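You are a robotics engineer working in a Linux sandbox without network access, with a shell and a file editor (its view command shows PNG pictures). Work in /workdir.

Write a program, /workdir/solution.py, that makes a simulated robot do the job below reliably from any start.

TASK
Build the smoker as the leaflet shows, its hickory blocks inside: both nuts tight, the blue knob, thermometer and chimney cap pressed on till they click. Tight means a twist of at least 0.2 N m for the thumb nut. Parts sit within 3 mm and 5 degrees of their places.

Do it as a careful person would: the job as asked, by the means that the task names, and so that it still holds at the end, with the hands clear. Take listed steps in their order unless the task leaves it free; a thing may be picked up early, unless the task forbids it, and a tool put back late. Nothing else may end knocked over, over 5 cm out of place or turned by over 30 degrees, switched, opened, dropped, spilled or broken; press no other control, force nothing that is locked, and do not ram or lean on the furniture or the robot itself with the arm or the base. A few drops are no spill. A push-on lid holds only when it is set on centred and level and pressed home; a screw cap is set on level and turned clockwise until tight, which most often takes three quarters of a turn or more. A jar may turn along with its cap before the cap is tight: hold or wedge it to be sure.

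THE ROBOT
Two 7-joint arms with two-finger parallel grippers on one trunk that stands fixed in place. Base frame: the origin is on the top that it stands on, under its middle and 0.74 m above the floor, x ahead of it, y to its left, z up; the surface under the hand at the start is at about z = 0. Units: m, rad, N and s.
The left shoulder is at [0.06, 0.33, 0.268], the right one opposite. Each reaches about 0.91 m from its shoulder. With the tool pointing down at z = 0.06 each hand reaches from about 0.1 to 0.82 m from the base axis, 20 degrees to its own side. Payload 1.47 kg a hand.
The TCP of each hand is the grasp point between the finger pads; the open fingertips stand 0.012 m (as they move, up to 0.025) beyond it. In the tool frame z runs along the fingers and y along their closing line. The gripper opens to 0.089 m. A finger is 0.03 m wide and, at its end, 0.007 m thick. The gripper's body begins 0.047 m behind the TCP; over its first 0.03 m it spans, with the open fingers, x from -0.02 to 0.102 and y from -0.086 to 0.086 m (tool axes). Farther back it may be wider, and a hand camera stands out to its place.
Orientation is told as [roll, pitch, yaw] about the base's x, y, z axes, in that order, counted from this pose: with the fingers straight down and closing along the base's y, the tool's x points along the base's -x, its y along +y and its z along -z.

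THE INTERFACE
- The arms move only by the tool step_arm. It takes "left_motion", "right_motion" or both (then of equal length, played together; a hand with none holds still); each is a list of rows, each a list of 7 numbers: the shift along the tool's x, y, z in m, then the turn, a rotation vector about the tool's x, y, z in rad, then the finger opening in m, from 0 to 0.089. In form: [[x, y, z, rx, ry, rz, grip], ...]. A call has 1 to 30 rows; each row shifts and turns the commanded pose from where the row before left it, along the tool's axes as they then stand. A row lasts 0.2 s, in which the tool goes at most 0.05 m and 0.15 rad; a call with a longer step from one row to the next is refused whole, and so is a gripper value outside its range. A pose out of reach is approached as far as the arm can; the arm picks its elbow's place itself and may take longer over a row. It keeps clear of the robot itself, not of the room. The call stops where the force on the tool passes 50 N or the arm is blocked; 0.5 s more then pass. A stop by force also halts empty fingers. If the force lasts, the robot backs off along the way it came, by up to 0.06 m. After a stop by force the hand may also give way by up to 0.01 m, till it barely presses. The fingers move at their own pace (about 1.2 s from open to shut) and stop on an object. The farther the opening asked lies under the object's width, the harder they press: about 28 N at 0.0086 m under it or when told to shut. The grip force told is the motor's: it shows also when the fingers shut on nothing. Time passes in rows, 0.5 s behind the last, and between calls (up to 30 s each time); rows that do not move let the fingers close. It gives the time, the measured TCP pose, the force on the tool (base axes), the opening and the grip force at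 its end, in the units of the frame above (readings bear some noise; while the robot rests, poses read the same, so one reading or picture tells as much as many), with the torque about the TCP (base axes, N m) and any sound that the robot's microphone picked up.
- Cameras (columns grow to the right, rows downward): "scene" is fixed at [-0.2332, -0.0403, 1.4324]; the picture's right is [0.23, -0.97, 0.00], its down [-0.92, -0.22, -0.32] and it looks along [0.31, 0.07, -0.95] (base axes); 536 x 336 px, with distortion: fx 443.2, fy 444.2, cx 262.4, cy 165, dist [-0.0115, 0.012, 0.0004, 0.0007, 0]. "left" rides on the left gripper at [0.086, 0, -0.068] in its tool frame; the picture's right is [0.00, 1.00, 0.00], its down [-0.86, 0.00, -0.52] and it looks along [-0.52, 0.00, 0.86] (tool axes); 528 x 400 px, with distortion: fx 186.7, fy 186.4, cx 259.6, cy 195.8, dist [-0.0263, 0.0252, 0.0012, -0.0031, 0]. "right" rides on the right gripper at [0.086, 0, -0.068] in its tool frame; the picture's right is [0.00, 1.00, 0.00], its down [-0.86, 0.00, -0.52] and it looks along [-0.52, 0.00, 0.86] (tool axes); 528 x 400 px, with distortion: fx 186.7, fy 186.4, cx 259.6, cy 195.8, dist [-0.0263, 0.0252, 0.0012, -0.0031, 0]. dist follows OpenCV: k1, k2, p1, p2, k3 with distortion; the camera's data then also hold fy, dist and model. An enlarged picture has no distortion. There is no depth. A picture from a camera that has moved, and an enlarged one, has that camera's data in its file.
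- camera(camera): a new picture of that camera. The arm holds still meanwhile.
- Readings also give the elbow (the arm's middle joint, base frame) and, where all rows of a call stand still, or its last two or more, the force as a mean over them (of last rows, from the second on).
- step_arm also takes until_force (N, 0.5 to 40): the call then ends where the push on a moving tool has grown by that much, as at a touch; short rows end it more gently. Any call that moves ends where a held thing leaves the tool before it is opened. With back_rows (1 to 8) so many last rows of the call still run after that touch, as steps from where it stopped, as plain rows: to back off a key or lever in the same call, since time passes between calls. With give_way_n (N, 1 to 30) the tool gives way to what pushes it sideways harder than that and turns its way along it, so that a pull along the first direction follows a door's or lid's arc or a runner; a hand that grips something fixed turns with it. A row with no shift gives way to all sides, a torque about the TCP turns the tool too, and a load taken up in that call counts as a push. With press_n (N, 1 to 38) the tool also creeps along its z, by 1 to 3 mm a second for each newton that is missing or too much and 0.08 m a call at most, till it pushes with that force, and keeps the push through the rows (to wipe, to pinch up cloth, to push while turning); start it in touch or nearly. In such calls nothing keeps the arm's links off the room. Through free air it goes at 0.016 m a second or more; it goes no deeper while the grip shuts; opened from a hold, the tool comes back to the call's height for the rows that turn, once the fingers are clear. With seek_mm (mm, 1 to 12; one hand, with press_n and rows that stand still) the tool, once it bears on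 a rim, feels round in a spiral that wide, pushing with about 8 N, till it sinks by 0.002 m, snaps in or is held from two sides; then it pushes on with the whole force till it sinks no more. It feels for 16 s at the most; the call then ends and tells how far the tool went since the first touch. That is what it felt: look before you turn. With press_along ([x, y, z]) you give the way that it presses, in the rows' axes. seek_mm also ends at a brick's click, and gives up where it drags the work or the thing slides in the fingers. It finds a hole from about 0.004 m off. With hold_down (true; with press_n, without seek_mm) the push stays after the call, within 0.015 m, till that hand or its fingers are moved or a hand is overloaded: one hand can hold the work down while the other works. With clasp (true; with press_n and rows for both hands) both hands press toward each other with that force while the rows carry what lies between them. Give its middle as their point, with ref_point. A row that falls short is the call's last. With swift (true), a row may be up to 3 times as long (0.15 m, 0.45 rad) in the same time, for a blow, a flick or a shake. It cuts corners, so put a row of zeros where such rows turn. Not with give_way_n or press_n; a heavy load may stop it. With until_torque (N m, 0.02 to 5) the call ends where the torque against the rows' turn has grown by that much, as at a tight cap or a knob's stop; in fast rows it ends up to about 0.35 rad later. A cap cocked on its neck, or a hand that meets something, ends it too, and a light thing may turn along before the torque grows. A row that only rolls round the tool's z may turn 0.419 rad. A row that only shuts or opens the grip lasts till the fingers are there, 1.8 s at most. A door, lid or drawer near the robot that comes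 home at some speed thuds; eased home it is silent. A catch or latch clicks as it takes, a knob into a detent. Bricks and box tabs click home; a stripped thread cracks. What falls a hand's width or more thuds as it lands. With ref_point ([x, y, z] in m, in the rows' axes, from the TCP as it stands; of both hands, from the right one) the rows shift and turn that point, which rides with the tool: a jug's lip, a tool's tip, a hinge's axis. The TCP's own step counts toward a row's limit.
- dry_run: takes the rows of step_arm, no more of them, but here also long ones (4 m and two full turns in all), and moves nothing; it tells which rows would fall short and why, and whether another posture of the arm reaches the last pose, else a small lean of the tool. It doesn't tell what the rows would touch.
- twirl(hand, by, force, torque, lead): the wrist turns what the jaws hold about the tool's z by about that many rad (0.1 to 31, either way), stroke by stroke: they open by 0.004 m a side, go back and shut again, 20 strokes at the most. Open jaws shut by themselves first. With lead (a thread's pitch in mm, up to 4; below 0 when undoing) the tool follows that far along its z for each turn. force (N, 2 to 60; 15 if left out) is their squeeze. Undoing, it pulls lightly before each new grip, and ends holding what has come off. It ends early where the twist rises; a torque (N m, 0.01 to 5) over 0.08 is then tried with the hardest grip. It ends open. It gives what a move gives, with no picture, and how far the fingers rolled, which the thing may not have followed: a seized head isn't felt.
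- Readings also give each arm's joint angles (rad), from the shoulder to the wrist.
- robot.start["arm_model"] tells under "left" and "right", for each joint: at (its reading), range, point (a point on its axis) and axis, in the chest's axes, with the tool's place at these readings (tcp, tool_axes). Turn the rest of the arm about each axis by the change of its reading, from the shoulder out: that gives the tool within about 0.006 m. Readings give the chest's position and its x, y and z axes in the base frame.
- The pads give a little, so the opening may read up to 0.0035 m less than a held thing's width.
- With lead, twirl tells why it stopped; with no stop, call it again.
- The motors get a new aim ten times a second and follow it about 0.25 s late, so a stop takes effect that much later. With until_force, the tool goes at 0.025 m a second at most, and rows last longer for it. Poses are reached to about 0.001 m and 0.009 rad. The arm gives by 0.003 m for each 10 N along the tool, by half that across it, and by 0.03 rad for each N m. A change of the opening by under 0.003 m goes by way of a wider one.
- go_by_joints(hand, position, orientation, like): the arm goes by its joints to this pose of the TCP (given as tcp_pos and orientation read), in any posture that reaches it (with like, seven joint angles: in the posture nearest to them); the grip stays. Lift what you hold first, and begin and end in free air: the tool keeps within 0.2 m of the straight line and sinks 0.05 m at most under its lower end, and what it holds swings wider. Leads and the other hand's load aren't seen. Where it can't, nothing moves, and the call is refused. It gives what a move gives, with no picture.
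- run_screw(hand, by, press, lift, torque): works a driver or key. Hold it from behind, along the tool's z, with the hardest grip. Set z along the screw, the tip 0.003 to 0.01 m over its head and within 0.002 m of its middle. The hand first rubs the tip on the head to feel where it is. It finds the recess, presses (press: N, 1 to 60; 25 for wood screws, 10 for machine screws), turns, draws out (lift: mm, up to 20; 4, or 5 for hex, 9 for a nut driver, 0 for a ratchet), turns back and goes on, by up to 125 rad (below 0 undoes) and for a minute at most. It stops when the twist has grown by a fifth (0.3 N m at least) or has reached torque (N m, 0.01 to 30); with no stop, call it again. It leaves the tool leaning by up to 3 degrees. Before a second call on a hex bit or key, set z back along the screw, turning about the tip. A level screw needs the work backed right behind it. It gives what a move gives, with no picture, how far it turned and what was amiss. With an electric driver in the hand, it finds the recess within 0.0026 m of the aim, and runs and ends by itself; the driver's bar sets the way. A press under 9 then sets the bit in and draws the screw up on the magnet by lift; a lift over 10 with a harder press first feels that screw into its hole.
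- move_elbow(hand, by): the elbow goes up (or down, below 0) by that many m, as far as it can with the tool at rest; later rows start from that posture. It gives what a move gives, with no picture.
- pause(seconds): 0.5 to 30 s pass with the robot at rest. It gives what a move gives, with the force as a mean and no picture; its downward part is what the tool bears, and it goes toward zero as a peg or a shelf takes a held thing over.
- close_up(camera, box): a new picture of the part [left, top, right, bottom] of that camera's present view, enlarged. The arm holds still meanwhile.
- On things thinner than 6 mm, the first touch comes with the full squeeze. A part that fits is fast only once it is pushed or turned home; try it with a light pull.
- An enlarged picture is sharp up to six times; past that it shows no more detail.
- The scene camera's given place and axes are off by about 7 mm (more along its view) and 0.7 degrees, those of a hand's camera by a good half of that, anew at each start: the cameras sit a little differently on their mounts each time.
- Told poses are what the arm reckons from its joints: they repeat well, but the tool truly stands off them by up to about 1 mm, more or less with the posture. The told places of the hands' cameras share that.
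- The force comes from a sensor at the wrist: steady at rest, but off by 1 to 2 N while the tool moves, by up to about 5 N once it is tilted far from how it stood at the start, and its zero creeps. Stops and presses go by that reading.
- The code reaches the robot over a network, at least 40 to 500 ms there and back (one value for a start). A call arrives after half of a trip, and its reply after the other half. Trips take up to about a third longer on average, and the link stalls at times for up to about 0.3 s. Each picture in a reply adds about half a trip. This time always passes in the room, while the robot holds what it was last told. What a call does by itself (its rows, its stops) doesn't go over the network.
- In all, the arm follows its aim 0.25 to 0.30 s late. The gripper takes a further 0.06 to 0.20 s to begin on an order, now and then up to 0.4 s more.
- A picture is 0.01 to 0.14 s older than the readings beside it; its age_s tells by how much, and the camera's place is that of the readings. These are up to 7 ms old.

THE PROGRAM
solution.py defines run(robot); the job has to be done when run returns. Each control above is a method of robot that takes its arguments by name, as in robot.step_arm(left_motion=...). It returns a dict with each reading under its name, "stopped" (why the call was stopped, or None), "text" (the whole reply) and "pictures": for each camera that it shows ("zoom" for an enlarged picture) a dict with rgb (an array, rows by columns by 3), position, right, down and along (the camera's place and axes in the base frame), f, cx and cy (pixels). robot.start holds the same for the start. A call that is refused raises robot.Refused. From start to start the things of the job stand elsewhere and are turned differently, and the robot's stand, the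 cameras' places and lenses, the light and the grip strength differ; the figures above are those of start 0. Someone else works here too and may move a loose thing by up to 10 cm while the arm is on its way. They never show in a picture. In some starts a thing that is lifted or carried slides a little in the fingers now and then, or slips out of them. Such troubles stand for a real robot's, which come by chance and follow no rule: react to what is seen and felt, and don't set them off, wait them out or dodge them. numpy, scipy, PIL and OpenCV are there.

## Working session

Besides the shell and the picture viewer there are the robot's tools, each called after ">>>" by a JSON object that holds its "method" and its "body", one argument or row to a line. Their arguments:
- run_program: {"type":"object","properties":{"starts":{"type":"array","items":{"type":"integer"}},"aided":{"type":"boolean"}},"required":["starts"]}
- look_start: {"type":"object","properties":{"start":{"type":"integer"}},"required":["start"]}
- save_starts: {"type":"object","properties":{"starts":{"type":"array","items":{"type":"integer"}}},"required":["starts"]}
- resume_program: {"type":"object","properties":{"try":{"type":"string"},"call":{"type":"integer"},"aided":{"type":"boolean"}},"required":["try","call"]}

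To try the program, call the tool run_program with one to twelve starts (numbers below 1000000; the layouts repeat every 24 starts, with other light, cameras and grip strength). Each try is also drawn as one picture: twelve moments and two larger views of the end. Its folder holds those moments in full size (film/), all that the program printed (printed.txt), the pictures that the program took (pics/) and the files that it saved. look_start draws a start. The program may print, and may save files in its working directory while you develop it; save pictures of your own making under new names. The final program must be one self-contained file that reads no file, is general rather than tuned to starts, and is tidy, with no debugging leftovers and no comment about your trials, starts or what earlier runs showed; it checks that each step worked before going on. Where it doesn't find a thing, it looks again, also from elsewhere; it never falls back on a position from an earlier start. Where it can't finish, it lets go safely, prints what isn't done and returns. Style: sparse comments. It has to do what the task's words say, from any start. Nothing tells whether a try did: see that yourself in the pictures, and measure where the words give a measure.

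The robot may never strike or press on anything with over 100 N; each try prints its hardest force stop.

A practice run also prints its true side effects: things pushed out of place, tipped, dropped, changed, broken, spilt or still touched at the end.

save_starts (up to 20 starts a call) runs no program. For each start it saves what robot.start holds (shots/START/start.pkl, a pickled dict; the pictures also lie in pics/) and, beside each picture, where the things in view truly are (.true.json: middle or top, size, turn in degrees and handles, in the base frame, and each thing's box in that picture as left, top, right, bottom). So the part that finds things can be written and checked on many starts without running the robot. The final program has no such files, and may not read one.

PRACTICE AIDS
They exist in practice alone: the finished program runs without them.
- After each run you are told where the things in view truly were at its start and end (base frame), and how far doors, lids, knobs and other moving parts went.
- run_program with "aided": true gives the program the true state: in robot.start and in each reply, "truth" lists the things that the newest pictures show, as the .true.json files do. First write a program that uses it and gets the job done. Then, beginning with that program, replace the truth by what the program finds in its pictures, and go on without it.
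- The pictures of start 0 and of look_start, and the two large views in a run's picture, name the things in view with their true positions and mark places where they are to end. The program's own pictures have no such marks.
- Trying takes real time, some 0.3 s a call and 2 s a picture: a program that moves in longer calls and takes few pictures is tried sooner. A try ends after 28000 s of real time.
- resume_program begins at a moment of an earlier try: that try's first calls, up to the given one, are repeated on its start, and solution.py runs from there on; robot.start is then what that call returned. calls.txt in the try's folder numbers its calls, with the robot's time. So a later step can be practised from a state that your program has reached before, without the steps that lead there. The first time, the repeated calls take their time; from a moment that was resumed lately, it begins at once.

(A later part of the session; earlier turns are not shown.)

```bash
cd /workdir; cat src/h_job.py
```

```text
# ---------------------------------------------------------------- the job

# Camera stations: x, y towards the arm's own side, and the lean that turns the view forward.
NEAR_STATIONS = [(0.5, 0.08, 0.26), (0.22, 0.08, 0), (0.38, 0.04, 0), (0.38, 0.24, 0), (0.5, 0.27, 0.26),
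                 (0.5, 0.45, 0.26), (0.36, 0.45, 0)]
FAR_STATIONS = [(0.18, 0.62, 0), (0.36, 0.7, 0), (0.48, 0.8, 0.26), (0.5, 0.63, 0.26)]
KIT_SPREAD = 0.55
FREE_SPREAD = 0.85
TALLEST = 0.08
TIGHT = 0.3
PITCH = 1.25


class Job:
    def __init__(self, robot):
        self.robot = robot
        self.arms = [Arm(robot, "right"), Arm(robot, "left")]
        self.table = Table(self.arms)

    # ---- moving about

    def route(self, arm, goal):
        """The lowest way over everything: poses to go through by the joints, and the postures on the way."""
        chain, points = arm.chain, gripper(round(arm.width / MM))[1][::3]
        if arm.load:
            points = np.vstack([points, apply(arm.hold, arm.load.shape.skin()[::3])])
        best = (np.inf, None, None)
        for level in np.arange(max(min(arm.aim[2, 3], goal[2, 3]), TALLEST + points[:, 2].max()), 0.39, 0.025):
            a, b = (backed(T, max(level - T[2, 3], 0) / -T[2, 2]) for T in (arm.aim, goal))
            poses = [a, chain.eased(a), chain.eased(b), b]
            postures = [chain.solve(T) for T in poses]
            if level <= arm.aim[2, 3]:
                postures[0] = arm.q
            for chosen in ((0, 3), (0, 1, 3), (0, 2, 3), (0, 1, 2, 3)):
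                stops = [postures[k] for k in chosen]
                if any(q is None for q in stops):
                    continue
                path = np.vstack([np.linspace(p, q, 3 + int(norm(q - p) / 0.2)) for p, q in zip(stops, stops[1:])])
                swept = np.vstack([np.vstack([apply(chain.forward(q)[0], points), chain.underside(q)]) for q in path])
                room = np.minimum(self.table.gaps(swept, arm.load, 0.03) / 0.03, 1 + self.table.over_hills(swept) / 0.06)
                crowding = ((1 - room.reshape(len(path), -1).min(1)) ** 3).sum()
                if crowding + level + 0.07 * len(chosen) < best[0]:
                    best = crowding + level + 0.07 * len(chosen), [poses[k] for k in chosen], path
                    worst = room.min()  #D
                if crowding < 0.07:
                    break
            if best[0] < level + 0.165:
                break
        if best[1] is None:
            raise Trouble("a pose is out of reach")
        if worst < 0.4: log("route room", worst, best[0], len(best[1]))  #D
        return best[1:]

    def make_way(self, idle, bones):
        def room(q):
            return norm(idle.chain.bones(q)[:, None] - bones).min()

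        if room(idle.q) > 0.22:
            return
        limit = max([0.5] + [idle.outward * thing.T[1, 3] + FREE_SPREAD for thing in self.table.smoker[:1]])
        rests = []
        for bearing in np.radians([0, 18, 36, 54, 72, 90]):
            for radius in (0.4, 0.35, 0.48):
                T = pose(*idle.chain.shoulder[:2], 0.32, idle.outward * bearing) @ pose(radius, yaw=PI) @ DOWN
                camera = apply(T, MOUNT[:3, 3])
                if camera[0] < 0.56 and idle.outward * camera[1] < limit:
                    rests.append((min(room(idle.chain.solve(T)), 0.27) - 0.01 * bearing, T))
        gain, T = max(rests, key=lambda rest: rest[0])
        log("make way", idle.side, room(idle.q), gain, T[:3, 3])  #D
        if gain > room(idle.q):
            self.travel(idle, T, ask=False)

    def travel(self, arm, goal, ask=True):
        arm.setbacks.append(goal)
        poses, path = self.route(arm, goal)
        if poses[0][2, 3] > arm.aim[2, 3] + MM:
            self.went(arm, arm.glide(poses[0]))
        if ask:
            self.make_way(self.arms[arm is self.arms[0]], np.vstack([arm.chain.bones(q) for q in path[1:]]))
        for T in poses[1:]:
            self.went(arm, arm.hop(T))
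        if goal[2, 3] < arm.aim[2, 3] - MM:
            self.went(arm, arm.glide(goal))
        arm.setbacks.pop()

    def went(self, arm, arrived=True):
        if arm.load and not arm.holds():
            raise Trouble(f"the {arm.load.kind.name} slipped out of the fingers")
        if not arrived:
            raise Trouble(f"the {arm.side} arm was stopped: {arm.stopped}")

    def clear_of_all(self, arm, T, points, room):
        """The pose raised until these points of the tool have that much room."""
        for _ in range(30):
            if self.table.gaps(apply(T, points), arm.load, room).min() >= room:
                break
            T = raised(T, 5 * MM)
        return T

    # ---- finding the parts

    def glance(self, arm, stations, height=0.38):
        views = []
        for x, y, lean in stations:
            T = pose(x, y * arm.outward, height, PI) @ twist([0, 0, 0, 0, lean, 0]) @ DOWN @ pose(*-MOUNT[:3, 3])
            try:
                self.travel(arm, T)
            except Trouble:
                log("no station", arm.side, x, y)  #D
                continue
            views.append(arm.view([108, 0, 412, 230], self.table.fixtures))
        return views

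    def by_the_kit(self, arm, stations):
        middle = [thing.T[1, 3] for thing in self.table.smoker[:1]]
        return [s for s in stations if any(abs(s[1] * arm.outward - y) < KIT_SPREAD for y in middle)]

    def search(self, views, kinds, low=(-0.07, -0.9), high=(0.7, 0.9)):
        chart = Chart(views, low, high)
        sightings = [sighting for kind in kinds for sighting in chart.sightings(kind)]
        self.table.map_out(views)
        self.table.enter(sightings)
        self.table.map_out([])
        log_search(self, sightings)  #D

    def calibrate(self, arm, survey):
        """Finds how the arm's camera truly sits, from pictures of a large part taken all round."""
        shoulder = arm.chain.shoulder[:2]
        for thing in sorted(self.table.smoker + self.table.loose, key=lambda thing: (
                abs(norm(thing.T[:2, 3] - shoulder) - 0.4) + 0.1 * (thing.kind is not FIREBOX))):
            bearing = np.arctan2(*(thing.T[:2, 3] - shoulder)[::-1])
            views, points = [], apply(thing.T, thing.shape.points)
            for turn, aside, z in ((-2.3, 0.06, 0.22), (-0.8, -0.03, 0.13), (0.8, 0.06, 0.22), (2.3, -0.03, 0.13)):
                try:
                    self.travel(arm, pose(*thing.T[:2, 3], z, bearing + turn + PI) @ pose(0, aside) @ DOWN)
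                except Trouble:
                    continue
                views.append(arm.view_of(points, self.table.fixtures, 15 * MM))
            if len(views) < 3:
                continue
            distant = [view for view in survey if view.shows(points).mean() > 0.8]
            correction, T, borne = max(
                (calibrate(thing.shape, T, views + distant, inv(MOUNT) @ pose(z=z * MM) @ MOUNT)
                 for T in both_ways(thing.kind, thing.T) for z in range(-12, 13, 4)),
                key=lambda trial: trial[2][:len(views)].sum())
            log("calibration", arm.side, thing.kind.name, untwist(correction) / MM, untwist(T) / MM, borne[:len(views)])  #D
            if borne[:len(views)].mean() > 0.52 and borne[:len(views)].min() > 0.42:
                arm.correct_camera(correction)
                thing.T = arm.shift @ T
                for view in survey:
                    view.T = arm.shift @ view.T @ correction
                return

    def explore(self):
        views = {}
        for arm in self.arms:
            views[arm] = self.glance(arm, NEAR_STATIONS)
            arm.wood = wood_tone(views[arm])
            for view in views[arm]:
                view.wood = arm.wood
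        self.search(sum(views.values(), []), [FIREBOX, BODY, LID, DRIP_PAN, WOOD_PAN])
        for arm in self.arms:
            views[arm] += self.glance(arm, self.by_the_kit(arm, FAR_STATIONS))
            self.calibrate(arm, views[arm])
        self.table.loose, self.table.smoker = [], []
        self.search(sum(views.values(), []), KIT)
        log_explored(self, sum(views.values(), []))  #D
        for aside in (0.06, -0.05):
            if self.table.missing():
                self.search_anew(aside)
        if not self.table.smoker:
            raise Trouble("no firebox was found")

    def search_anew(self, aside):
        views = []
        for arm in self.arms:
            stations = [(x - aside / 2, y - abs(aside), lean) for x, y, lean in NEAR_STATIONS] + FAR_STATIONS
            views += self.glance(arm, self.by_the_kit(arm, stations) or stations[:3], 0.35)
        log_views(views)  #D
        self.search(views, KIT)

    def views_around(self, T):
        """Pictures of the table around a place, first by the arm that is better placed."""
        x, y = T[:2, 3]
        for arm in sorted(self.arms, key=lambda arm: abs(norm(T[:2, 3] - arm.chain.shoulder[:2]) - 0.3)):
            stations = [(min(x + dx, 0.5), (y + dy) * arm.outward, 0.26 * (x + dx > 0.5))
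                        for dx, dy in ((0.14, -0.07), (0.04, 0), (0.14, 0.07))]
            views = self.glance(arm, self.by_the_kit(arm, stations), 0.35)
            log_views(views)  #D
            yield views

    def search_near(self, thing):
        """Looks for a loose part around the place where it was last."""
        self.table.loose.remove(thing)
        kinds = {other.kind for other in [thing, *self.table.loose] if apart(other.T, thing.T) < 0.25}
        for views in self.views_around(thing.T):
            self.search(views, kinds, thing.T[:2, 3] - 0.25, thing.T[:2, 3] + 0.25)
            if thing.kind not in self.table.missing():
                return
        self.search_anew(0.03)

    def search_smoker(self, base):
        """Looks for the whole smoker around the place where it was last."""
        top = [part for part in self.table.smoker if part.kind in (FIREBOX, BODY, LID)][-1]
        whole = self.table.whole(top)
        for views in self.views_around(top.T):
            found = Chart(views, top.T[:2, 3] - 0.25, top.T[:2, 3] + 0.25, top.T[2, 3]).candidates(top.kind, 4)
            found = [T @ pose(yaw=PI * (T[:2, 0] @ top.T[:2, 0] < 0)) for _, T in found]
            found = [settle(whole, slide(whole, T, views, 5 * MM, 0.03), views, LYING) for T in found]
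            T = max(found, key=lambda T: support(whole, T, views))
            log("smoker search", untwist(inv(top.T) @ T) / MM, support(whole, T, views), support(top.shape, T, views))  #D
            if support(top.shape, T, views) > 0.42:
                return self.table.move_smoker(T @ inv(top.T))

    def measure(self, arm, thing, freedom, reach=8 * MM):
        """The part's pose in a new picture, and how well the picture bears it out."""
        shape, others = thing.shape, self.table.solids(thing)
        views = [arm.view_of(apply(thing.T, shape.points), self.table.fixtures + others, reach + 4 * MM)]
        T = slide(shape, thing.T, views, reach, 0.05 * bool(thing.kind.period))
        T = settle(shape, T, views, freedom * thing.kind.telling, blurs=BLURS)
        log_fit("measure", thing, T, views)  #D
        return T, support(shape, T, views), views

    def measure_smoker(self, arm, base, earlier=()):
        """Finds the smoker as a whole, and then this part of it, in a new picture and in earlier ones that agree."""
        firebox = self.table.smoker[0]
        whole = self.table.whole(firebox)
        blinds = self.table.fixtures + [(thing.shape, thing.T) for thing in self.table.loose]
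        view = arm.view_of(apply(base.T, base.shape.points), blinds, max(0.085 - base.kind.radius, 0.01))
        fits = []
        for views, reach in (([*earlier, view], 0), ([view], 25 * MM)):
            T = slide(whole, firebox.T, views, reach, 0.15) if reach else firebox.T
            move = settle(whole, slide(whole, T, views, 8 * MM, 0.05), views, LYING, blurs=(1, 0.5)) @ inv(firebox.T)
            others = [(part.shape, move @ part.T) for part in self.table.smoker if part is not base]
            T = slide(base.shape, move @ base.T, views, 3.5 * MM, 0.015, others)
            T = settle(base.shape, T, views, LYING * base.kind.telling, others, (0.5, 0.25, 0.15))
            fits.append((support(base.shape, T, [view], others) - 2 * reach, T, move))
            if fits[0][0] > 0.55:
                break
        borne, T, move = max(fits, key=lambda fit: fit[0])
        log_fit("smoker", base, T, views, borne, untwist(T)[[0, 1, 5]] / MM)  #D
        if borne < 0.4:
            raise Trouble("the smoker is not where it was")
        self.table.move_smoker(move)
        base.T = T
        return view

    def inspect(self, carry, base):
        """Looks at the smoker with the empty hand, for a large part will hide much of it."""
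        above = pose(*base.T[:2, 3], base.T[2, 3] + base.shape.top() + 0.11, yaw_of(carry.target @ carry.tool @ DOWN))
        self.travel(carry.arm, above @ pose(0.025) @ DOWN)
        carry.arm.fingers(WIDEST)
        return self.measure_smoker(carry.arm, base)

    def measure_load(self, arm):
        """Finds how the part sits in the fingers, in which it may have slid or swung."""
        thing, shape = arm.load, arm.load.shape
        points, blinds = apply(arm.load_pose(), shape.points), self.table.solids(thing)
        views = [arm.view_of(points, blinds)]
        thing.T = arm.load_pose()
        if sum(len(traces.points) for traces in trace(views, shape, thing.T, MM)) < 20:
            return
        freedom = np.array([2 * MM, 2 * MM, MM, 0.01, 0.02, 0.05] if thing.kind is BODY else [MM, MM, 0, 0, 0, 0.05])
        T = settle(shape, thing.T, views, freedom * thing.kind.telling, blurs=BLURS)
        borne = support(shape, T, views)
        if arm.borne and (borne < arm.borne - 0.1 or apart(T, thing.T) > 1.3 * MM):
            wider = [arm.view_of(np.vstack([points, points - [0, 0, 0.02]]), blinds)]
            slid = slipped(thing, arm.T @ pose(z=0.012), views + wider)
            log("slide?", borne, arm.borne, support(shape, slid, views + wider), support(shape, T, views + wider))  #D
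            if support(shape, slid, views + wider) > support(shape, T, views + wider) + 0.1:
                T, borne = slid, support(shape, slid, views + wider)
                log("SLID", untwist(inv(thing.T) @ T) / MM)  #D
        log_fit("load", thing, T, views, untwist(inv(T) @ settle(shape, T, views, np.array([2, 2, 2, 0, 0, 20]) * MM))[[0, 2]] / MM, "y", (inv(arm.T) @ T)[1, 3] / MM)  #D
        if borne < max(0.35, arm.borne - 0.28):
            raise Trouble(f"the {thing.kind.name} does not sit right in the fingers")
        thing.T, arm.hold, arm.borne = T, inv(arm.T) @ T, arm.borne or borne

    # ---- handling the parts

    def grasp(self, carry, thing):
        arm = carry.arm
        self.went(arm, arm.glide(thing.T @ carry.tool, until_force=8))
        arm.fingers(0)
        log("gripped", arm.width / MM, arm.force)  #D
        if not arm.holds():
            raise Trouble(f"the fingers missed the {thing.kind.name}")
        arm.load, arm.hold, arm.borne = thing, inv(arm.T) @ thing.T, 0
        try:
            self.measure_load(arm)
        except Trouble:
            arm.load = None
            raise

    def pick(self, carry, thing):
        arm, thing.T = carry.arm, carry.source
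        arm.carry = carry
        self.travel(arm, backed(thing.T @ carry.tool, 0.07))
        arm.setbacks.append(arm.aim)
        arm.fingers(carry.widen(self.table, thing, thing.T))
        T, borne, views = self.measure(arm, thing, LYING)
        turned = (inv(T) @ right_way_round(thing.kind, T, views))[0, 0] < 0
        if turned or borne - 0.1 * min(off_colour(thing.kind, T, views), 3) < 0.42:
            raise Trouble(f"the {thing.kind.name} is not where it was")
        thing.T = T
        self.went(arm, arm.glide(backed(T @ carry.tool, 0.045)))
        self.grasp(carry, thing)
        arm.setbacks.pop()
        self.went(arm, arm.glide(raised(arm.aim, 0.03), pace=0.015))

    def hover(self, arm, goal):
        """Brings the load over its goal so that the camera sees both; gives the height from which to lower it."""
        points = np.vstack([gripper(round(arm.width / MM))[1], apply(arm.hold, arm.load.shape.skin())])
        above = self.clear_of_all(arm, raised(goal @ inv(arm.hold), 0.025), points, 0.02)
        back = 0.04 * (arm.load.kind is LID)
        self.travel(arm, above @ pose(-1.5 * back, 0, -back))
        self.measure_load(arm)
        return above[2, 3]

    def lower(self, arm, goal, force=5, beyond=5 * MM, pace=2.5 * MM):
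        """Lowers the load till it bears; gives its height over the goal."""
        arm.glide(raised(goal @ inv(arm.hold), -beyond), pace, until_force=force)
        log("touch", force, untwist(inv(goal) @ arm.load_pose()) / MM, arm.force, said(arm))  #D
        self.went(arm)
        return arm.load_pose()[2, 3] - goal[2, 3]

    def insert(self, arm, goal, step):
        """Lowers the load into its seat, feeling for the way in if it bears on a rim; tells whether it is in."""
        last = np.inf
        for _ in range(3):
            if self.lower(arm, goal) < step.caught and not step.kind.large:
                return True
            self.measure_load(arm)
            lean = tilt_of(arm.load_pose()) * step.kind.radius
            height = arm.load_pose()[2, 3] - goal[2, 3]
            log("  height", height / MM, lean / MM)  #D
            if "snap" in arm.heard or height + 0.5 * lean < step.caught:
                return True
            if height > last - 1.5 * MM or lean > 5 * MM or apart(arm.load_pose(), goal) > 2.5 * MM:
                break
            last = height
            arm.jiggle() if step.kind.large else arm.seek()
            log("seek", untwist(inv(goal) @ arm.load_pose()) / MM, arm.force, said(arm))  #D
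            self.went(arm)
            goal = at_height(arm.aim @ arm.hold, goal[2, 3])
        return False

    def click(self, arm, goal):
        for force in (8, 16, 26):
            if "snap" not in arm.heard:
                self.lower(arm, at_height(arm.aim @ arm.hold, goal[2, 3]), force, (3 + force / 3) * MM, 5 * MM)
        arm.glide(at_height(arm.aim, (goal @ inv(arm.hold))[2, 3]))
        return "snap" in arm.heard

    def tighten(self, arm):
        """Runs the nut down its stud; tells whether it is tight."""
        centred = pose(*arm.load_pose()[:3, 3], yaw_of(arm.load_pose())) @ arm.carry.tool @ pose(0, -arm.hold[1, 3])
        if norm(untwist(inv(centred) @ arm.T) * [1, 1, 0.5, 0.04, 0.04, 0]) > 1.5 * MM:
            log("recentre", untwist(inv(centred) @ arm.T) / MM)  #D
            arm.fingers(arm.carry.opening)
            arm.glide(centred)
        for _ in range(4):
            arm.read(self.robot.twirl(hand=arm.side, by=15, torque=TIGHT, lead=PITCH))
            log("twirl", arm.T[:3, 3] / MM, arm.force, said(arm))  #D
            if "stopped" in arm.text:
                break
        arm.aim = arm.T
        return "torque asked for" in arm.text

    def release(self, arm):
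        thing, arm.load = arm.load, None
        thing.T = arm.load_pose()
        arm.fingers(arm.carry.widen(self.table, thing, thing.T))
        self.went(arm, arm.glide(raised(arm.aim, 0.07)))

    def fit(self, carry, thing, base, step):
        """Takes the part, seats it, makes it fast and looks whether it sits right."""
        arm, place = carry.arm, inv(base.T) @ carry.target
        earlier = [self.inspect(carry, base)] if thing.kind.large else []
        self.pick(carry, thing)
        arm.setbacks.append(carry.target @ carry.tool)
        for attempt in range(4):
            height = self.hover(arm, base.T @ place)
            self.measure_smoker(arm, base, earlier if attempt < 2 else [])
            if attempt == 0: base.T = base.T @ pose(*OPT.get('off', (0, 0)))  #D
            goal, arm.heard = base.T @ place, ""
            self.went(arm, arm.glide(at_height(goal @ inv(arm.hold), height)))
            if self.insert(arm, goal, step) and (step.fastening != "click" or self.click(arm, goal)):
                fast = step.fastening != "thread" or self.tighten(arm)
                self.release(arm)
                thing.T = goal
                thing.T, borne, views = self.measure(arm, thing, LYING, 3 * MM)
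                if borne < 0.5:
                    thing.T = settle(thing.shape, thing.T, views, SEATED, blurs=BLURS)
                    borne = support(thing.shape, thing.T, views)
                off = untwist(inv(goal) @ thing.T)
                if fast and borne > 0.5 and norm(off[:3]) < 3.5 * MM and norm(off[3:]) * thing.kind.radius < 3.5 * MM:
                    return
                log("NOT SEATED")  #D
                if step.fastening:
                    return
                self.grasp(carry, thing)
            self.went(arm, arm.glide(at_height(arm.aim, height), pace=0.01))
        raise Trouble(f"the {thing.kind.name} does not go into its place")

    def relay(self, carry, thing):
        arm, goal = carry.arm, carry.target
        self.pick(carry, thing)
        height = self.hover(arm, goal)
        self.went(arm, arm.glide(at_height(goal @ inv(arm.hold), height)))
        self.lower(arm, goal)
        self.release(arm)
        thing.T = goal

    def unload(self, arm):
        """Frees the hand; what it still holds goes back to where it was taken."""
        if arm.load and arm.holds():
            try:
                self.travel(arm, raised(arm.carry.source @ inv(arm.hold), 0.05))
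                self.lower(arm, arm.carry.source)
            except Trouble as trouble:
                print(trouble)
                if arm.holds():
                    arm.glide(at_height(arm.aim, 0), until_force=5)
        if arm.load:
            arm.load.T, arm.load = pose(*arm.load_pose()[:2, 3], 0, yaw_of(arm.load_pose())), None
        arm.fingers(arm.carry.opening)
        arm.glide(backed(arm.aim, 0.07))

    def mount(self, step):
        base = next(thing for thing in self.table.smoker if thing.kind is step.base)
        for arm in self.arms:
            arm.setbacks.clear()
        for _ in range(8):
            things = [thing for thing in self.table.loose if thing.kind is step.kind]
            if not things:
                raise Trouble(f"no {step.kind.name} was found")
            thing = min(things, key=lambda thing: apart(thing.T, base.T))
            carry, direct = plan(self.table, [arm for arm in self.arms if arm.calibrated], thing, base.T @ step.seat,
                                 step.fastening == "thread")
            log_plan(self, thing, carry, direct)  #D
            try:
                if not direct:
                    self.relay(carry, thing)
                    continue
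                self.fit(carry, thing, base, step)
            except Trouble as trouble:
                print(trouble)
                log("TROUBLE", trouble, said(carry.arm), carry.arm.T[:3, 3] / MM)  #D
                self.unload(carry.arm)
                if "smoker" in str(trouble):
                    self.search_smoker(base)
                self.search_near(thing)
                continue
            thing.T = base.T @ step.seat
            self.table.loose.remove(thing)
            self.table.smoker.append(thing)
            return
        raise Trouble(f"the {step.kind.name} could not be fitted")

    def withdraw(self):
        for arm in self.arms:
            if arm.load:
                self.unload(arm)
            if arm.aim[2, 3] < 0.3:
                arm.glide(at_height(arm.aim, 0.3))


def run(robot):
    job = Job(robot)
    job = start_hook(job)  #D
    try:
        job.explore()
        for step in STEPS[len(job.table.smoker) - 1:]:
            step_hook(job)  #D
            job.mount(step)
        print("The smoker is built.")
        log("BUILT")  #D
    except (Trouble, robot.Refused) as trouble:
        left = STEPS[max(len(job.table.smoker) - 1, 0):]
        print(f"Stopped: {trouble}. Not fitted: {', '.join(step.kind.name for step in left)}.")
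        log("GAVE UP", trouble)  #D
    job.withdraw()
```

```bash
cd /workdir; cat dev/hooks.py dev/build.sh dev/ed.py dev/lg dev/sum.py dev/env.py; ls dev runs
```

```text
import pickle, time, os, re
from PIL import Image
np.set_printoptions(suppress=True, linewidth=250, precision=2)
DEV = dict(n=0, calls=0, t=0.0, t0=time.time(), job=None)
OPT = eval(open('/workdir/dev/opt.txt').read())
def log(*a):
    print('[%d %.0f %.0f]' % (DEV['calls'], DEV['t'], time.time() - DEV['t0']), *[np.round(x, 1) if isinstance(x, np.ndarray) and abs(x).max(initial=0) > 2 else round(float(x), 3) if isinstance(x, (float, np.floating)) else x for x in a], file=open('log.txt', 'a'))
def said(arm):
    return [l.replace("the force on the tool changed by as much as was asked; the commanded pose now lies on the row's line, as far along as the tool got", 'F') for l in arm.text.split('\n') if l and not l.startswith(('left', 'right', 'chest', 'time', 'head pan'))]
class Counting:
    def __init__(s, r): s.r = r; s.start = r.start; s.Refused = r.Refused
    def __getattr__(s, n):
        def f(**k):
            DEV['calls'] += 1
            r = getattr(s.r, n)(**k); DEV['t'] = r.get('time_s', DEV['t'])
            if n in ('step_arm', 'go_by_joints') and (re.search('thud|crack|slid|left the', r['text']) or r['stopped'] and not ('until_force' in k or 'press_n' in k)): log('NOTE', [l for l in r['text'].split('\n') if l and not l.startswith(('left', 'right', 'chest', 'time', 'head pan'))])
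            return r
        return f
def overlay(v, items, scale=1):
    im = v.rgb.copy()
    for shape, T in items:
        for t in trace([v], shape, T, 0.001):
            uv = v.project(apply(T, t.points))[0]; n = t.matches(T, 0.00035)[1]
            for q, k in zip(uv, n): cv2.circle(im, (int(q[0] * 16), int(q[1] * 16)), 16, (0, 255, 0) if k > 0.4 else (255, 0, 255), -1, cv2.LINE_AA, 4)
    return im
def pack(v): return dict(rgb=v.rgb, f=v.f, centre=v.centre, T=v.T, wood=v.wood, blinds=[(s.boxes, s.drums, T) for s, T in v.blinds])
def log_views(views):
    DEV['n'] += 1
    pickle.dump([pack(v) for v in views], open('views%03d.pkl' % DEV['n'], 'wb'))
    if views: Image.fromarray(np.hstack([v.rgb for v in views])).save('views%03d.jpg' % DEV['n'], quality=90)
def log_refusal(arm, T, refusal):
    log('REFUSED', arm.side, refusal, 'from', untwist(arm.T @ DOWN) / MM, 'to', untwist(T @ DOWN) / MM, [a.q.round(2).tolist() for a in DEV['job'].arms], arm.chain.solve(T).round(2).tolist())
def log_fit(tag, thing, T, views, *more):
    DEV['n'] += 1; name = 'fit%03d_%s_%s' % (DEV['n'], tag, thing.kind.name.replace(' ', '_'))
    log(' ', name, untwist(inv(thing.T) @ T) / MM, 'sup', support(thing.shape, T, views), *(more or ('col', off_colour(thing.kind, T, views))))
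    Image.fromarray(overlay(views[-1], [(thing.shape, T)])).save(name + '.jpg', quality=90)
    pickle.dump(dict(views=[pack(v) for v in views], T0=thing.T, T=T, kind=thing.kind.name, arms=[(a.side, a.T, a.width, a.hold if a.load else None) for a in DEV['job'].arms]), open(name + '.pkl', 'wb'))
def log_search(job, sightings):
    things = job.table.loose + job.table.smoker
    log('search', ' '.join('%s %.2f' % (t.kind.name, s) for s, t in sightings if t in things), '| rest', ' '.join('%s %.2f' % (t.kind.name, s) for s, t in sorted(sightings, key=lambda x: -x[0]) if t not in things and s > 0.7 and not any(o.covers(t) or t.covers(o) for o in things)), '| missing', [k.name for k in job.table.missing()])
def log_explored(job, views):
    pickle.dump([pack(v) for v in views], open('survey.pkl', 'wb'))
def log_plan(job, thing, c, direct):
    log('PLAN', thing.kind.name, thing.T[:2, 3].round(3).tolist(), c.arm.side, 'lean', round(np.degrees(c.lean)), 'w', c.grip.width, 'direct' if direct else 'RELAY', c.strain(job.table, thing, c.source), c.strain(job.table, thing, c.target))
def step_hook(job):
    t = job.table; n = len(t.smoker) - 1
    pickle.dump(dict(calls=DEV['calls'], loose=[(x.kind.name, x.T) for x in t.loose], smoker=[(x.kind.name, x.T) for x in t.smoker], hills=t.hills, room=t.elbow_room, bare=t.bare,
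                     arms=[{k: getattr(a, k) for k in ('aim', 'opening', 'shift', 'correction', 'mount', 'wood', 'calibrated')} for a in job.arms]), open('state%02d.pkl' % n, 'wb'))
    log('STEP', n)
    if n >= OPT.get('stop', 99): raise SystemExit
def start_hook(job):
    DEV['job'] = job
    job.robot = Counting(job.robot)
    for a in job.arms: a.robot = job.robot
    if job.robot.start.get('time_s', 1) > 0.5:
        s = pickle.load(open(OPT['state'], 'rb')); K = {k.name: k for k in KIT}; t = job.table
        t.loose = [Thing(K[n], T) for n, T in s['loose']]; t.smoker = [Thing(K[n], T) for n, T in s['smoker']]; t.hills, t.elbow_room, t.bare = s['hills'], s['room'], s['bare']
        for a, d in zip(job.arms, s['arms']): a.__dict__.update(d)
        job.explore = lambda: None; DEV['calls'] += s['calls'] + 1
    return job
plain_run = run
def run(robot):
    if robot.start.get('time_s', 1) > 0.5:
        first = pickle.load(open(os.path.dirname(OPT['state']) + '/first.pkl', 'rb'))
        robot.start = {**robot.pause(seconds=0.5), 'arm_model': first['arm_model'], 'pictures': first['pictures']}
    pickle.dump({k: robot.start[k] for k in ('arm_model', 'pictures')}, open('first.pkl', 'wb'))
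    try: plain_run(robot)
    except SystemExit: pass
    except Exception:
        import traceback; log('CRASH', traceback.format_exc()); print('crashed')
#!/bin/bash
# build.sh [final]
cd /workdir
if [ "$1" = final ]; then cat src/*.py | grep -v '#D$' > solution.py; else cat src/*.py dev/hooks.py > solution.py; fi
python3 -c "import ast;ast.parse(open('solution.py').read())" && wc -l solution.py
def sub(f,a,b):
    import glob
    f=glob.glob('/workdir/src/'+f+'*')[0] if len(f)==1 else f
    s=open(f).read(); assert s.count(a)==1,(f,a,s.count(a)); open(f,'w').write(s.replace(a,b))
def between(f,a,b,new):
    import glob
    f=glob.glob('/workdir/src/'+f+'*')[0] if len(f)==1 else f
    s=open(f).read(); assert s.count(a)==1,(f,a,s.count(a)); i=s.index(a); j=s.index(b,i+1) if b else len(s); open(f,'w').write(s[:i]+new+s[j:])
#!/bin/bash
# lg run from to [width]
sed -n "/STEP $2\$/,/STEP $3\$/p" /workdir/runs/$1/log.txt | cut -d']' -f2- | sed 's/  */ /g; s/stopped in row [0-9]* (\(left\|right\) hand)//' | sed "s/'head pan[^']*',* *//" | cut -c1-${4:-150} | grep -v 'make way'
import sys,glob,re
# sum.py pattern [from to]: one line per run, only the steps that were not plain
pat=sys.argv[1]; lo,hi=(int(sys.argv[2]),int(sys.argv[3])) if len(sys.argv)>3 else (0,99)
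names='knob wpan b1 b2 b3 b4 body dpan g1 g2 lid sp1 sp2 bar n1 n2 therm pipe cap'.split()
for f in sorted(glob.glob(f'/workdir/runs/{pat}*/log.txt')):
    steps={}; cur=None; end=''
    for l in open(f,errors='ignore'):
        l=l.split(']',1)[-1].strip()
        if l.startswith('STEP'): cur=int(l.split()[1]); steps[cur]=[]
        elif l.startswith(('BUILT','GAVE','CRASH')): end=l[:80]
        elif cur is None: continue
        else:
            v=lambda: [float(x) for x in l.split('[')[1].split(']')[0].split()]
            s='*' if 'snap' in l else ''
            if l.startswith('touch'): steps[cur].append(('t' if l.split()[1]=='5' else 'p%s:'%l.split()[1])+'%.0f'%(v()[2]+.01)+s)
            elif l.startswith('seek'): x=v(); steps[cur].append('s(%.1f,%.1f,%.0f)'%tuple(x[:3])+s)
            elif l.startswith('slide?'): steps[cur].append('?')
            elif l.startswith('SLID'): x=v(); steps[cur].append('SLID(%.0f,%.0f)'%(x[2],max(x[3:],key=abs)))
            elif l.startswith('TROUBLE'): steps[cur].append('!'+l[8:].split('[')[0][:46].strip()+'!')
            elif l.startswith('NOT SE'): steps[cur].append('NS')
            elif l.startswith('twirl'): m=re.search(r'(?:rolled|turned)\D*(-?[\d.]+)',l); steps[cur].append('w'+(m.group(1) if m else '')+('T' if 'torque asked' in l else 'X' if 'stopped' in l else ''))
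            elif 'RELAY' in l: steps[cur].append('RELAY')
            elif l.startswith(('recentre','route room','RIGHT','EV')): steps[cur].append(l[:24].replace(' ','_'))
    out=[f'{names[k]}: '+' '.join(x) for k,x in steps.items() if lo<=k<hi and not (len(x)==1 and re.fullmatch(r't-?[01]\*?',x[0]))]
    print(f.split('/')[-2],end,'|',' | '.join(out))
import glob,sys,pickle,time
from PIL import Image
for _f in sorted(glob.glob('/workdir/src/*.py'))+['/workdir/dev/hooks.py']: exec(compile(open(_f).read(),_f,'exec'))
_g=open('/workdir/dev/geo.py').read()
exec(_g[_g.index('def joint'):])
def unpack(d):
    bl=[]
    for b,dr,T in d['blinds']:
        s=Shape(); s.boxes,s.drums=b,dr; bl.append((s,T))
    return View(dict(rgb=d['rgb'],f=d['f'][0],fy=d['f'][1],cx=d['centre'][0]+.5,cy=d['centre'][1]+.5),d['T'],bl,d['wood'])
KINDS={k.name:k for k in KIT}
def tile(rows,f='/tmp/o.png'):
    rows=[np.hstack(r) for r in rows if len(r)]; w=max(r.shape[1] for r in rows)
    Image.fromarray(np.vstack([np.pad(r,((0,0),(0,w-r.shape[1]),(0,0))) for r in rows])).save(f)
dev:
__pycache__
build.sh
cal.pkl
cal0.pkl
cal0_cam.pkl
cal0_tool.pkl
calbed.py
ed.py
env.py
findbed.py
geo.py
hooks.py
lg
lib0.py
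lib1.py
off.py
opt.txt
probe.py
refit.py
sh.py
sheet.py
smokerbed.py
src_017
src_018
src_019
sum.py
tomo.py
undef.py

runs:
003_start0
004_start0
005_start0
006_start0
007_start0
008_start24
008_start25
008_start26
009_start26
010_start27
010_start28
010_start29
010_start30
010_start31
010_start32
010_start33
010_start34
010_start35
010_start36
010_start37
011_start38
011_start39
011_start40
011_start41
011_start42
011_start43
011_start44
011_start45
011_start46
011_start47
012_start0
013_start0
014_start0
015_start0
016_start0
016_start2
016_start5
017_start2
017_start5
018_start48
018_start49
018_start51
018_start52
018_start53
018_start54
019_start55
019_start56
019_start57
019_start58
019_start59
019_start60
019_start61
019_start62
019_start63
019_start64
```

>>> {"method": "resume_program", "body": {
  "try": "019_start57",
  "call": 183
}}

```text
start 57: the program ran to its end; ended at 504 s after 148 calls; force stops 0; side effects: none; picture: runs/020_start57/film.png
truly, at the start (base frame, m): smoker firebox middle [0.292, 0.241, 0.024], turned -90.0 degrees; wood pan middle [0.43, 0.135, 0.009], turned -90.0 degrees; hickory block middle [0.222, -0.048, 0.014], turned -124.0 degrees; hickory block middle [0.267, 0.015, 0.014], turned -31.0 degrees; hickory block middle [0.14, 0.09, 0.014], turned -73.0 degrees; hickory block middle [0.261, 0.085, 0.014], turned 52.0 degrees; smoker body middle [0.406, -0.081, 0.035], turned -91.0 degrees; drip pan middle [0.506, 0.116, 0.015], turned -89.0 degrees; half grate middle [0.43, 0.569, 0.012], turned -77.0 degrees; half grate middle [0.387, 0.441, 0.012], turned -106.0 degrees; smoker lid middle [0.203, 0.559, 0.033], turned 161.0 degrees; handle spacer middle [0.187, 0.393, 0.01], turned 26.0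 degrees; handle spacer middle [0.118, 0.152, 0.01], turned 130.0 degrees; wooden handle bar middle [0.362, 0.081, 0.006], turned -104.0 degrees; chimney pipe middle [0.493, 0.376, 0.028], turned 143.0 degrees; thumb nut middle [0.519, 0.468, 0.008], turned 49.0 degrees
truly, at the end (base frame, m): smoker firebox middle [0.292, 0.241, 0.024], turned -90.0 degrees; wood pan middle [0.314, 0.242, 0.023], turned -91.0 degrees; hickory block middle [0.315, 0.289, 0.032], turned 89.0 degrees; smoker body middle [0.315, 0.24, 0.075], turned -90.0 degrees; drip pan middle [0.316, 0.239, 0.073], turned -91.0 degrees; half grate middle [0.316, 0.197, 0.102], turned -90.0 degrees; half grate middle [0.316, 0.282, 0.102], turned -90.0 degrees; smoker lid middle [0.316, 0.239, 0.136], turned -90.0 degrees; handle spacer middle [0.187, 0.393, 0.01], turned 26.0 degrees; handle spacer middle [0.118, 0.152, 0.01], turned 130.0 degrees; wooden handle bar middle [0.362, 0.081, 0.006], turned -104.0 degrees; chimney pipe middle [0.493, 0.376, 0.028], turned 143.0 degrees; thumb nut middle [0.519, 0.468, 0.008], turned 49.0 degrees; thumb nut middle [0.231, 0.381, 0.008], turned 84.0 degrees; chimney cap middle [0.493, 0.268, 0.015], turned -64.0 degrees; dial thermometer middle [0.148, -0.053, 0.01], turned 173.0 degrees
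```

```bash
cd /workdir; cut -d']' -f2- runs/020_start57/log.txt | sed 's/  */ /g' | cut -c1-190
```

```text
 STEP 6
 PLAN body [0.405, -0.08] left lean 0 w 0.003 direct 0.094 0.058
 fit001_smoker_firebox [ 0.8 -0.2 0. -0. -0. 3.5] sup 0.564 0.65 [ 314.6 241.3 -1580.8]
 make way right 0.181 0.267 [ 0.44 -0.45 0.32]
 fit002_measure_body [ 0.8 1.7 0. -0. 0. 7.6] sup 0.709 col 0.075
 gripped 3.0 [-0.1 -0.3 -0.2]
 fit003_load_body [-0.7 -0.2 0.9 -4.4 -0.8 1.3] sup 0.867 [-0.01 -0.02] y -84.915
 fit004_load_body [ 0.1 -0. -1.3 2.4 -2.3 -3.5] sup 0.822 [0. 0.02] y -84.813
 fit005_smoker_firebox [-0.29 0.07 0. -0. 0. 0.04] sup 0.537 0.591 [ 314.6 241.6 -1580.8]
 touch 5 [-0.2 -0.6 5.2 0. -0.1 -2.3] [-0.7 0.5 -2.7] ['stopped in row 12 (left hand): F']
 fit006_load_body [-0. -0.4 0.1 -3.1 0.9 0.7] sup 0.831 [0. 0.01] y -84.832
 height 5.314 0.25
 seek [-0.6 -0.8 5. -5.1 4.8 -2.6] [-2.1 3.2 0.6] []
 touch 5 [ 0.2 -0.1 4.9 2. -4. -1. ] [-0.9 0.5 -2.1] ['stopped in row 3 (left hand): F']
 fit007_load_body [-0.03 -0. 0.13 -0.1 0.28 0.25] sup 0.831 [ 0. -0.01] y -84.864
 height 5.237 0.324
 fit008_load_body [ 0. 0.3 -0.1 2.3 -1.6 -1.1] sup 0.802 [ 0.01 -0. ] y -84.821
 fit009_smoker_firebox [-1.89 -1.98 0. -0. 0. 0.24] sup 0.56 0.649 [ 314.7 241.5 -1580.5]
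 touch 5 [ 0.1 -0.3 0.4 -1. 4.4 2.3] [-0.2 0.3 -2.8] ['stopped in row 15 (left hand): F']
 fit010_load_body [ 0.07 0.42 0.48 0.63 -0.51 -1.04] sup 0.851 [ 0. -0.08] y -84.754
 height 0.786 0.399
 fit011_measure_body [ 0.3 -0.2 0. -0. 0. 7.2] sup 0.645 col inf
 STEP 7
 PLAN drip pan [0.507, 0.117] right lean 0 w 0.004 direct 0.08 0.041
 make way left 0.019 0.264 [0.38 0.57 0.32]
 fit012_smoker_body [-0.05 -0.66 0. -0. -0. 0.2 ] sup 0.827 0.827 [ 314. 241.6 -1580.3]
 fit013_measure_drip_pan [ 0.73 -0.61 -0. 0. -0. -0.25] sup 0.771 col 0.01
 gripped 4.1 [-0.5 -0.5 2.2]
 fit014_load_drip_pan [-0.4 -0.2 0. -0. -0. -5.4] sup 0.745 [-0.01 0.14] y 0.232
 fit015_load_drip_pan [-0.05 0.1 0. -0. -0. -0.11] sup 0.737 [-0.04 0.51] y 0.336
 fit016_smoker_body [-0.11 -0.11 0. -0. -0. -0.13] sup 0.767 0.74 [ 313.9 241.7 -1580.4]
 touch 5 [-0.32 -0.07 -0.5 -1.01 1.99 -0.26] [-0.3 0.3 0. ] ['stopped in row 30 (right hand): F']
 fit017_load_drip_pan [ 0.06 -0.03 0. -0. -0. 1.32] sup 0.745 [-0.03 0.33] y 0.304
 height -0.424 0.285
 fit018_measure_drip_pan [-0.33 -0.28 -0. -0. 0. -1.45] sup 0.724 col 0.012
 STEP 8
 PLAN grate [0.387, 0.441] left lean 0 w 0.004 direct 0.061 0.051
 make way right 0.002 0.27 [ 0.46 -0.33 0.32]
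 fit019_smoker_body [-1.4 -1.4 0. -0. -0. 6.2] sup 0.652 0.69 [ 314.5 241.1 -1574.3]
 fit020_measure_grate [ 0.54 1.01 -0. 0. 0. 0.78] sup 0.566 col 0.011
 gripped 4.1 [ 0. 0. -0.4]
 fit021_load_grate [ 0.7 -0.9 0. -0. 0. -4.5] sup 0.721 [-0.09 0.43] y -0.604
 fit022_load_grate [ 0.03 -0.03 0. -0. -0. -0.04] sup 0.713 [-0.14 1.15] y -0.633
 fit023_smoker_body [-0.03 -0.15 0. -0. -0. 0.02] sup 0.571 0.551 [ 314.3 241.1 -1574.2]
 touch 5 [-0.2 -0.6 19.5 2. 0. 0.4] [-0.6 0.1 -0.1] ['stopped in row 10 (left hand): F']
 fit024_load_grate [ 0.05 0.09 0. -0. -0. -0.66] sup 0.703 [-0.18 1.19] y -0.681
 height 19.904 0.094
 seek [-0.8 0.1 5.7 8. 3. -0.3] [-0.6 0.5 2.5] []
 touch 5 [-0.2 -0.1 5.2 -0. 6. -2.2] [-0.9 0.2 1.1] ['stopped in row 3 (left hand): F']
 fit025_load_grate [-0.23 0.12 0. -0. 0. -1.21] sup 0.657 [-0.36 1.16] y -0.452
 height 4.99 0.751
 seek [-0.8 -0.2 5.4 -4. 3.9 -6.4] [-1.2 0.8 2.7] []
 touch 5 [ 0.2 0.1 5. -0. 3. -0. ] [-1.1 0.4 1. ] ['stopped in row 3 (left hand): F']
 fit026_load_grate [ 0.01 0.11 0. -0. 0. 0.81] sup 0.653 [-0.36 1.2 ] y -0.466
 height 4.847 0.761
 fit027_load_grate [ 0.16 -0.17 0. -0. -0. -1.02] sup 0.67 [-0.16 1.39] y -0.628
 fit028_smoker_body [-1.3 -0.6 0. -0. -0. -7.7] sup 0.591 0.648 [ 315.7 240.4 -1581.9]
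 touch 5 [ 0.1 -0.3 5.2 2. 3. 2.8] [-0.1 -0.2 -0.2] ['stopped in row 16 (left hand): F']
 fit029_load_grate [-0.01 -0.04 0. -0. 0. -1.65] sup 0.689 [-0.33 1.19] y -0.62
 height 5.334 0.285
 seek [-0.45 -0.04 0. -1. -0.01 -0.83] [-0.7 0.6 2.6] []
 touch 5 [ 0.1 0.2 0. 0. -0. 2. ] [-0.3 0.3 0.9] ['stopped in row 3 (left hand): F']
 slide? 0.665 0.721 0.78 0.658
 SLID [-0.2 -0. 1.4 4. 4. 3.8]
 fit030_load_grate [-0.2 -0. 1.4 4. 4. 3.8] sup 0.782 [-0.01 0.01] y -0.466
 height 1.119 0.29
 fit031_measure_grate [-1. -0.4 0. -0. 0. 6.7] sup 0.725 col 0.044
 STEP 9
 PLAN grate [0.43, 0.569] left lean 0 w 0.004 direct 0.034 0.08
 fit032_smoker_body [ 0.1 -0.1 0. -0. 0. 2.7] sup 0.537 0.573 [ 315.5 240.3 -1579.2]
 fit033_measure_grate [ 0.7 -0.2 -0. -0. 0. -4.8] sup 0.543 col 0.006
 gripped 4.1 [-0.3 0.1 -0.4]
 fit034_load_grate [ 0.5 -0. 0. 0. 0. -3.5] sup 0.72 [-0.02 0.34] y -0.609
 fit035_load_grate [ 0.09 -0.05 0. 0. -0. -1.59] sup 0.707 [-0.23 1.07] y -0.703
 fit036_smoker_body [-0.34 0. 0. -0. 0. 0.03] sup 0.565 0.641 [ 315.6 240.6 -1579.2]
 touch 5 [-0.3 -1.2 20.2 0. -2. 3.7] [-0.4 0.1 -0.1] ['stopped in row 11 (left hand): F']
 fit037_load_grate [ 0. 0. 0. 0. -0. -0.07] sup 0.695 [-0.26 1.37] y -0.706
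 height 20.096 0.093
 seek [ 0.9 0.6 8.3 3. -5. -2.4] [-3.2 5.1 1.4] []
 touch 5 [ 0.1 0. 0.6 -0. -0. -1. ] [-1.5 2.5 -0.7] ['stopped in row 6 (left hand): F']
 fit038_load_grate [-0.1 -1. 0. -0. 0. -3.3] sup 0.649 [-0.06 0.59] y -0.65
 height 0.493 0.481
 fit039_measure_grate [ 0.7 1.7 0. -0. 0. -2.8] sup 0.711 col 0.02
 STEP 10
 PLAN lid [0.203, 0.559] left lean 0 w 0.078 direct 0.371 0.418
 fit040_smoker_body [-1.9 -3. 0. 0. 0. -1.4] sup 0.596 0.639 [ 314.6 240.6 -1580.5]
 fit041_measure_lid [ 0.05 -0.53 0. 0. 0. 0. ] sup 0.642 col 0.007
 gripped 78.1 [-0.7 0. 0.1]
 fit042_load_lid [ 0.88 0.38 0. 0. -0. 1.9 ] sup 0.451 [-0.55 1.07] y -0.969
 fit043_load_lid [-0.19 0.01 0. 0. -0. -1.47] sup 0.42 [-0.31 1.22] y -0.778
 fit044_smoker_body [-0.03 0.04 0. -0. 0. 0.61] sup 0.61 0.74 [ 314.6 240.6 -1579.9]
 touch 5 [ 0.01 -0.43 0.9 1. 0. 1.02] [-0.6 0.3 -3.3] ['stopped in row 16 (left hand): F']
 fit045_load_lid [ 0. 0.4 0. 0. -0. 7.2] sup 0.417 [-0.29 1.32] y -0.779
 height 0.72 0.441
 fit046_measure_lid [-1. -0.4 0. -0. 0. -3.1] sup 0.658 col 0.052
 STEP 11
```

```bash
cd /workdir; echo '{}' > dev/opt.txt; cp -r src dev/src_020; dev/build.sh; python3 dev/undef.py; df -h /workdir | tail -1
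```

```text
1563 solution.py
unused set()
attrs never read {'__getattr__'}
attrs never set {'LOW', 'CELL', 'HIGH'}
long lines [573, 1049]
/dev/vda        252G  4.9G   77G   7% /
```

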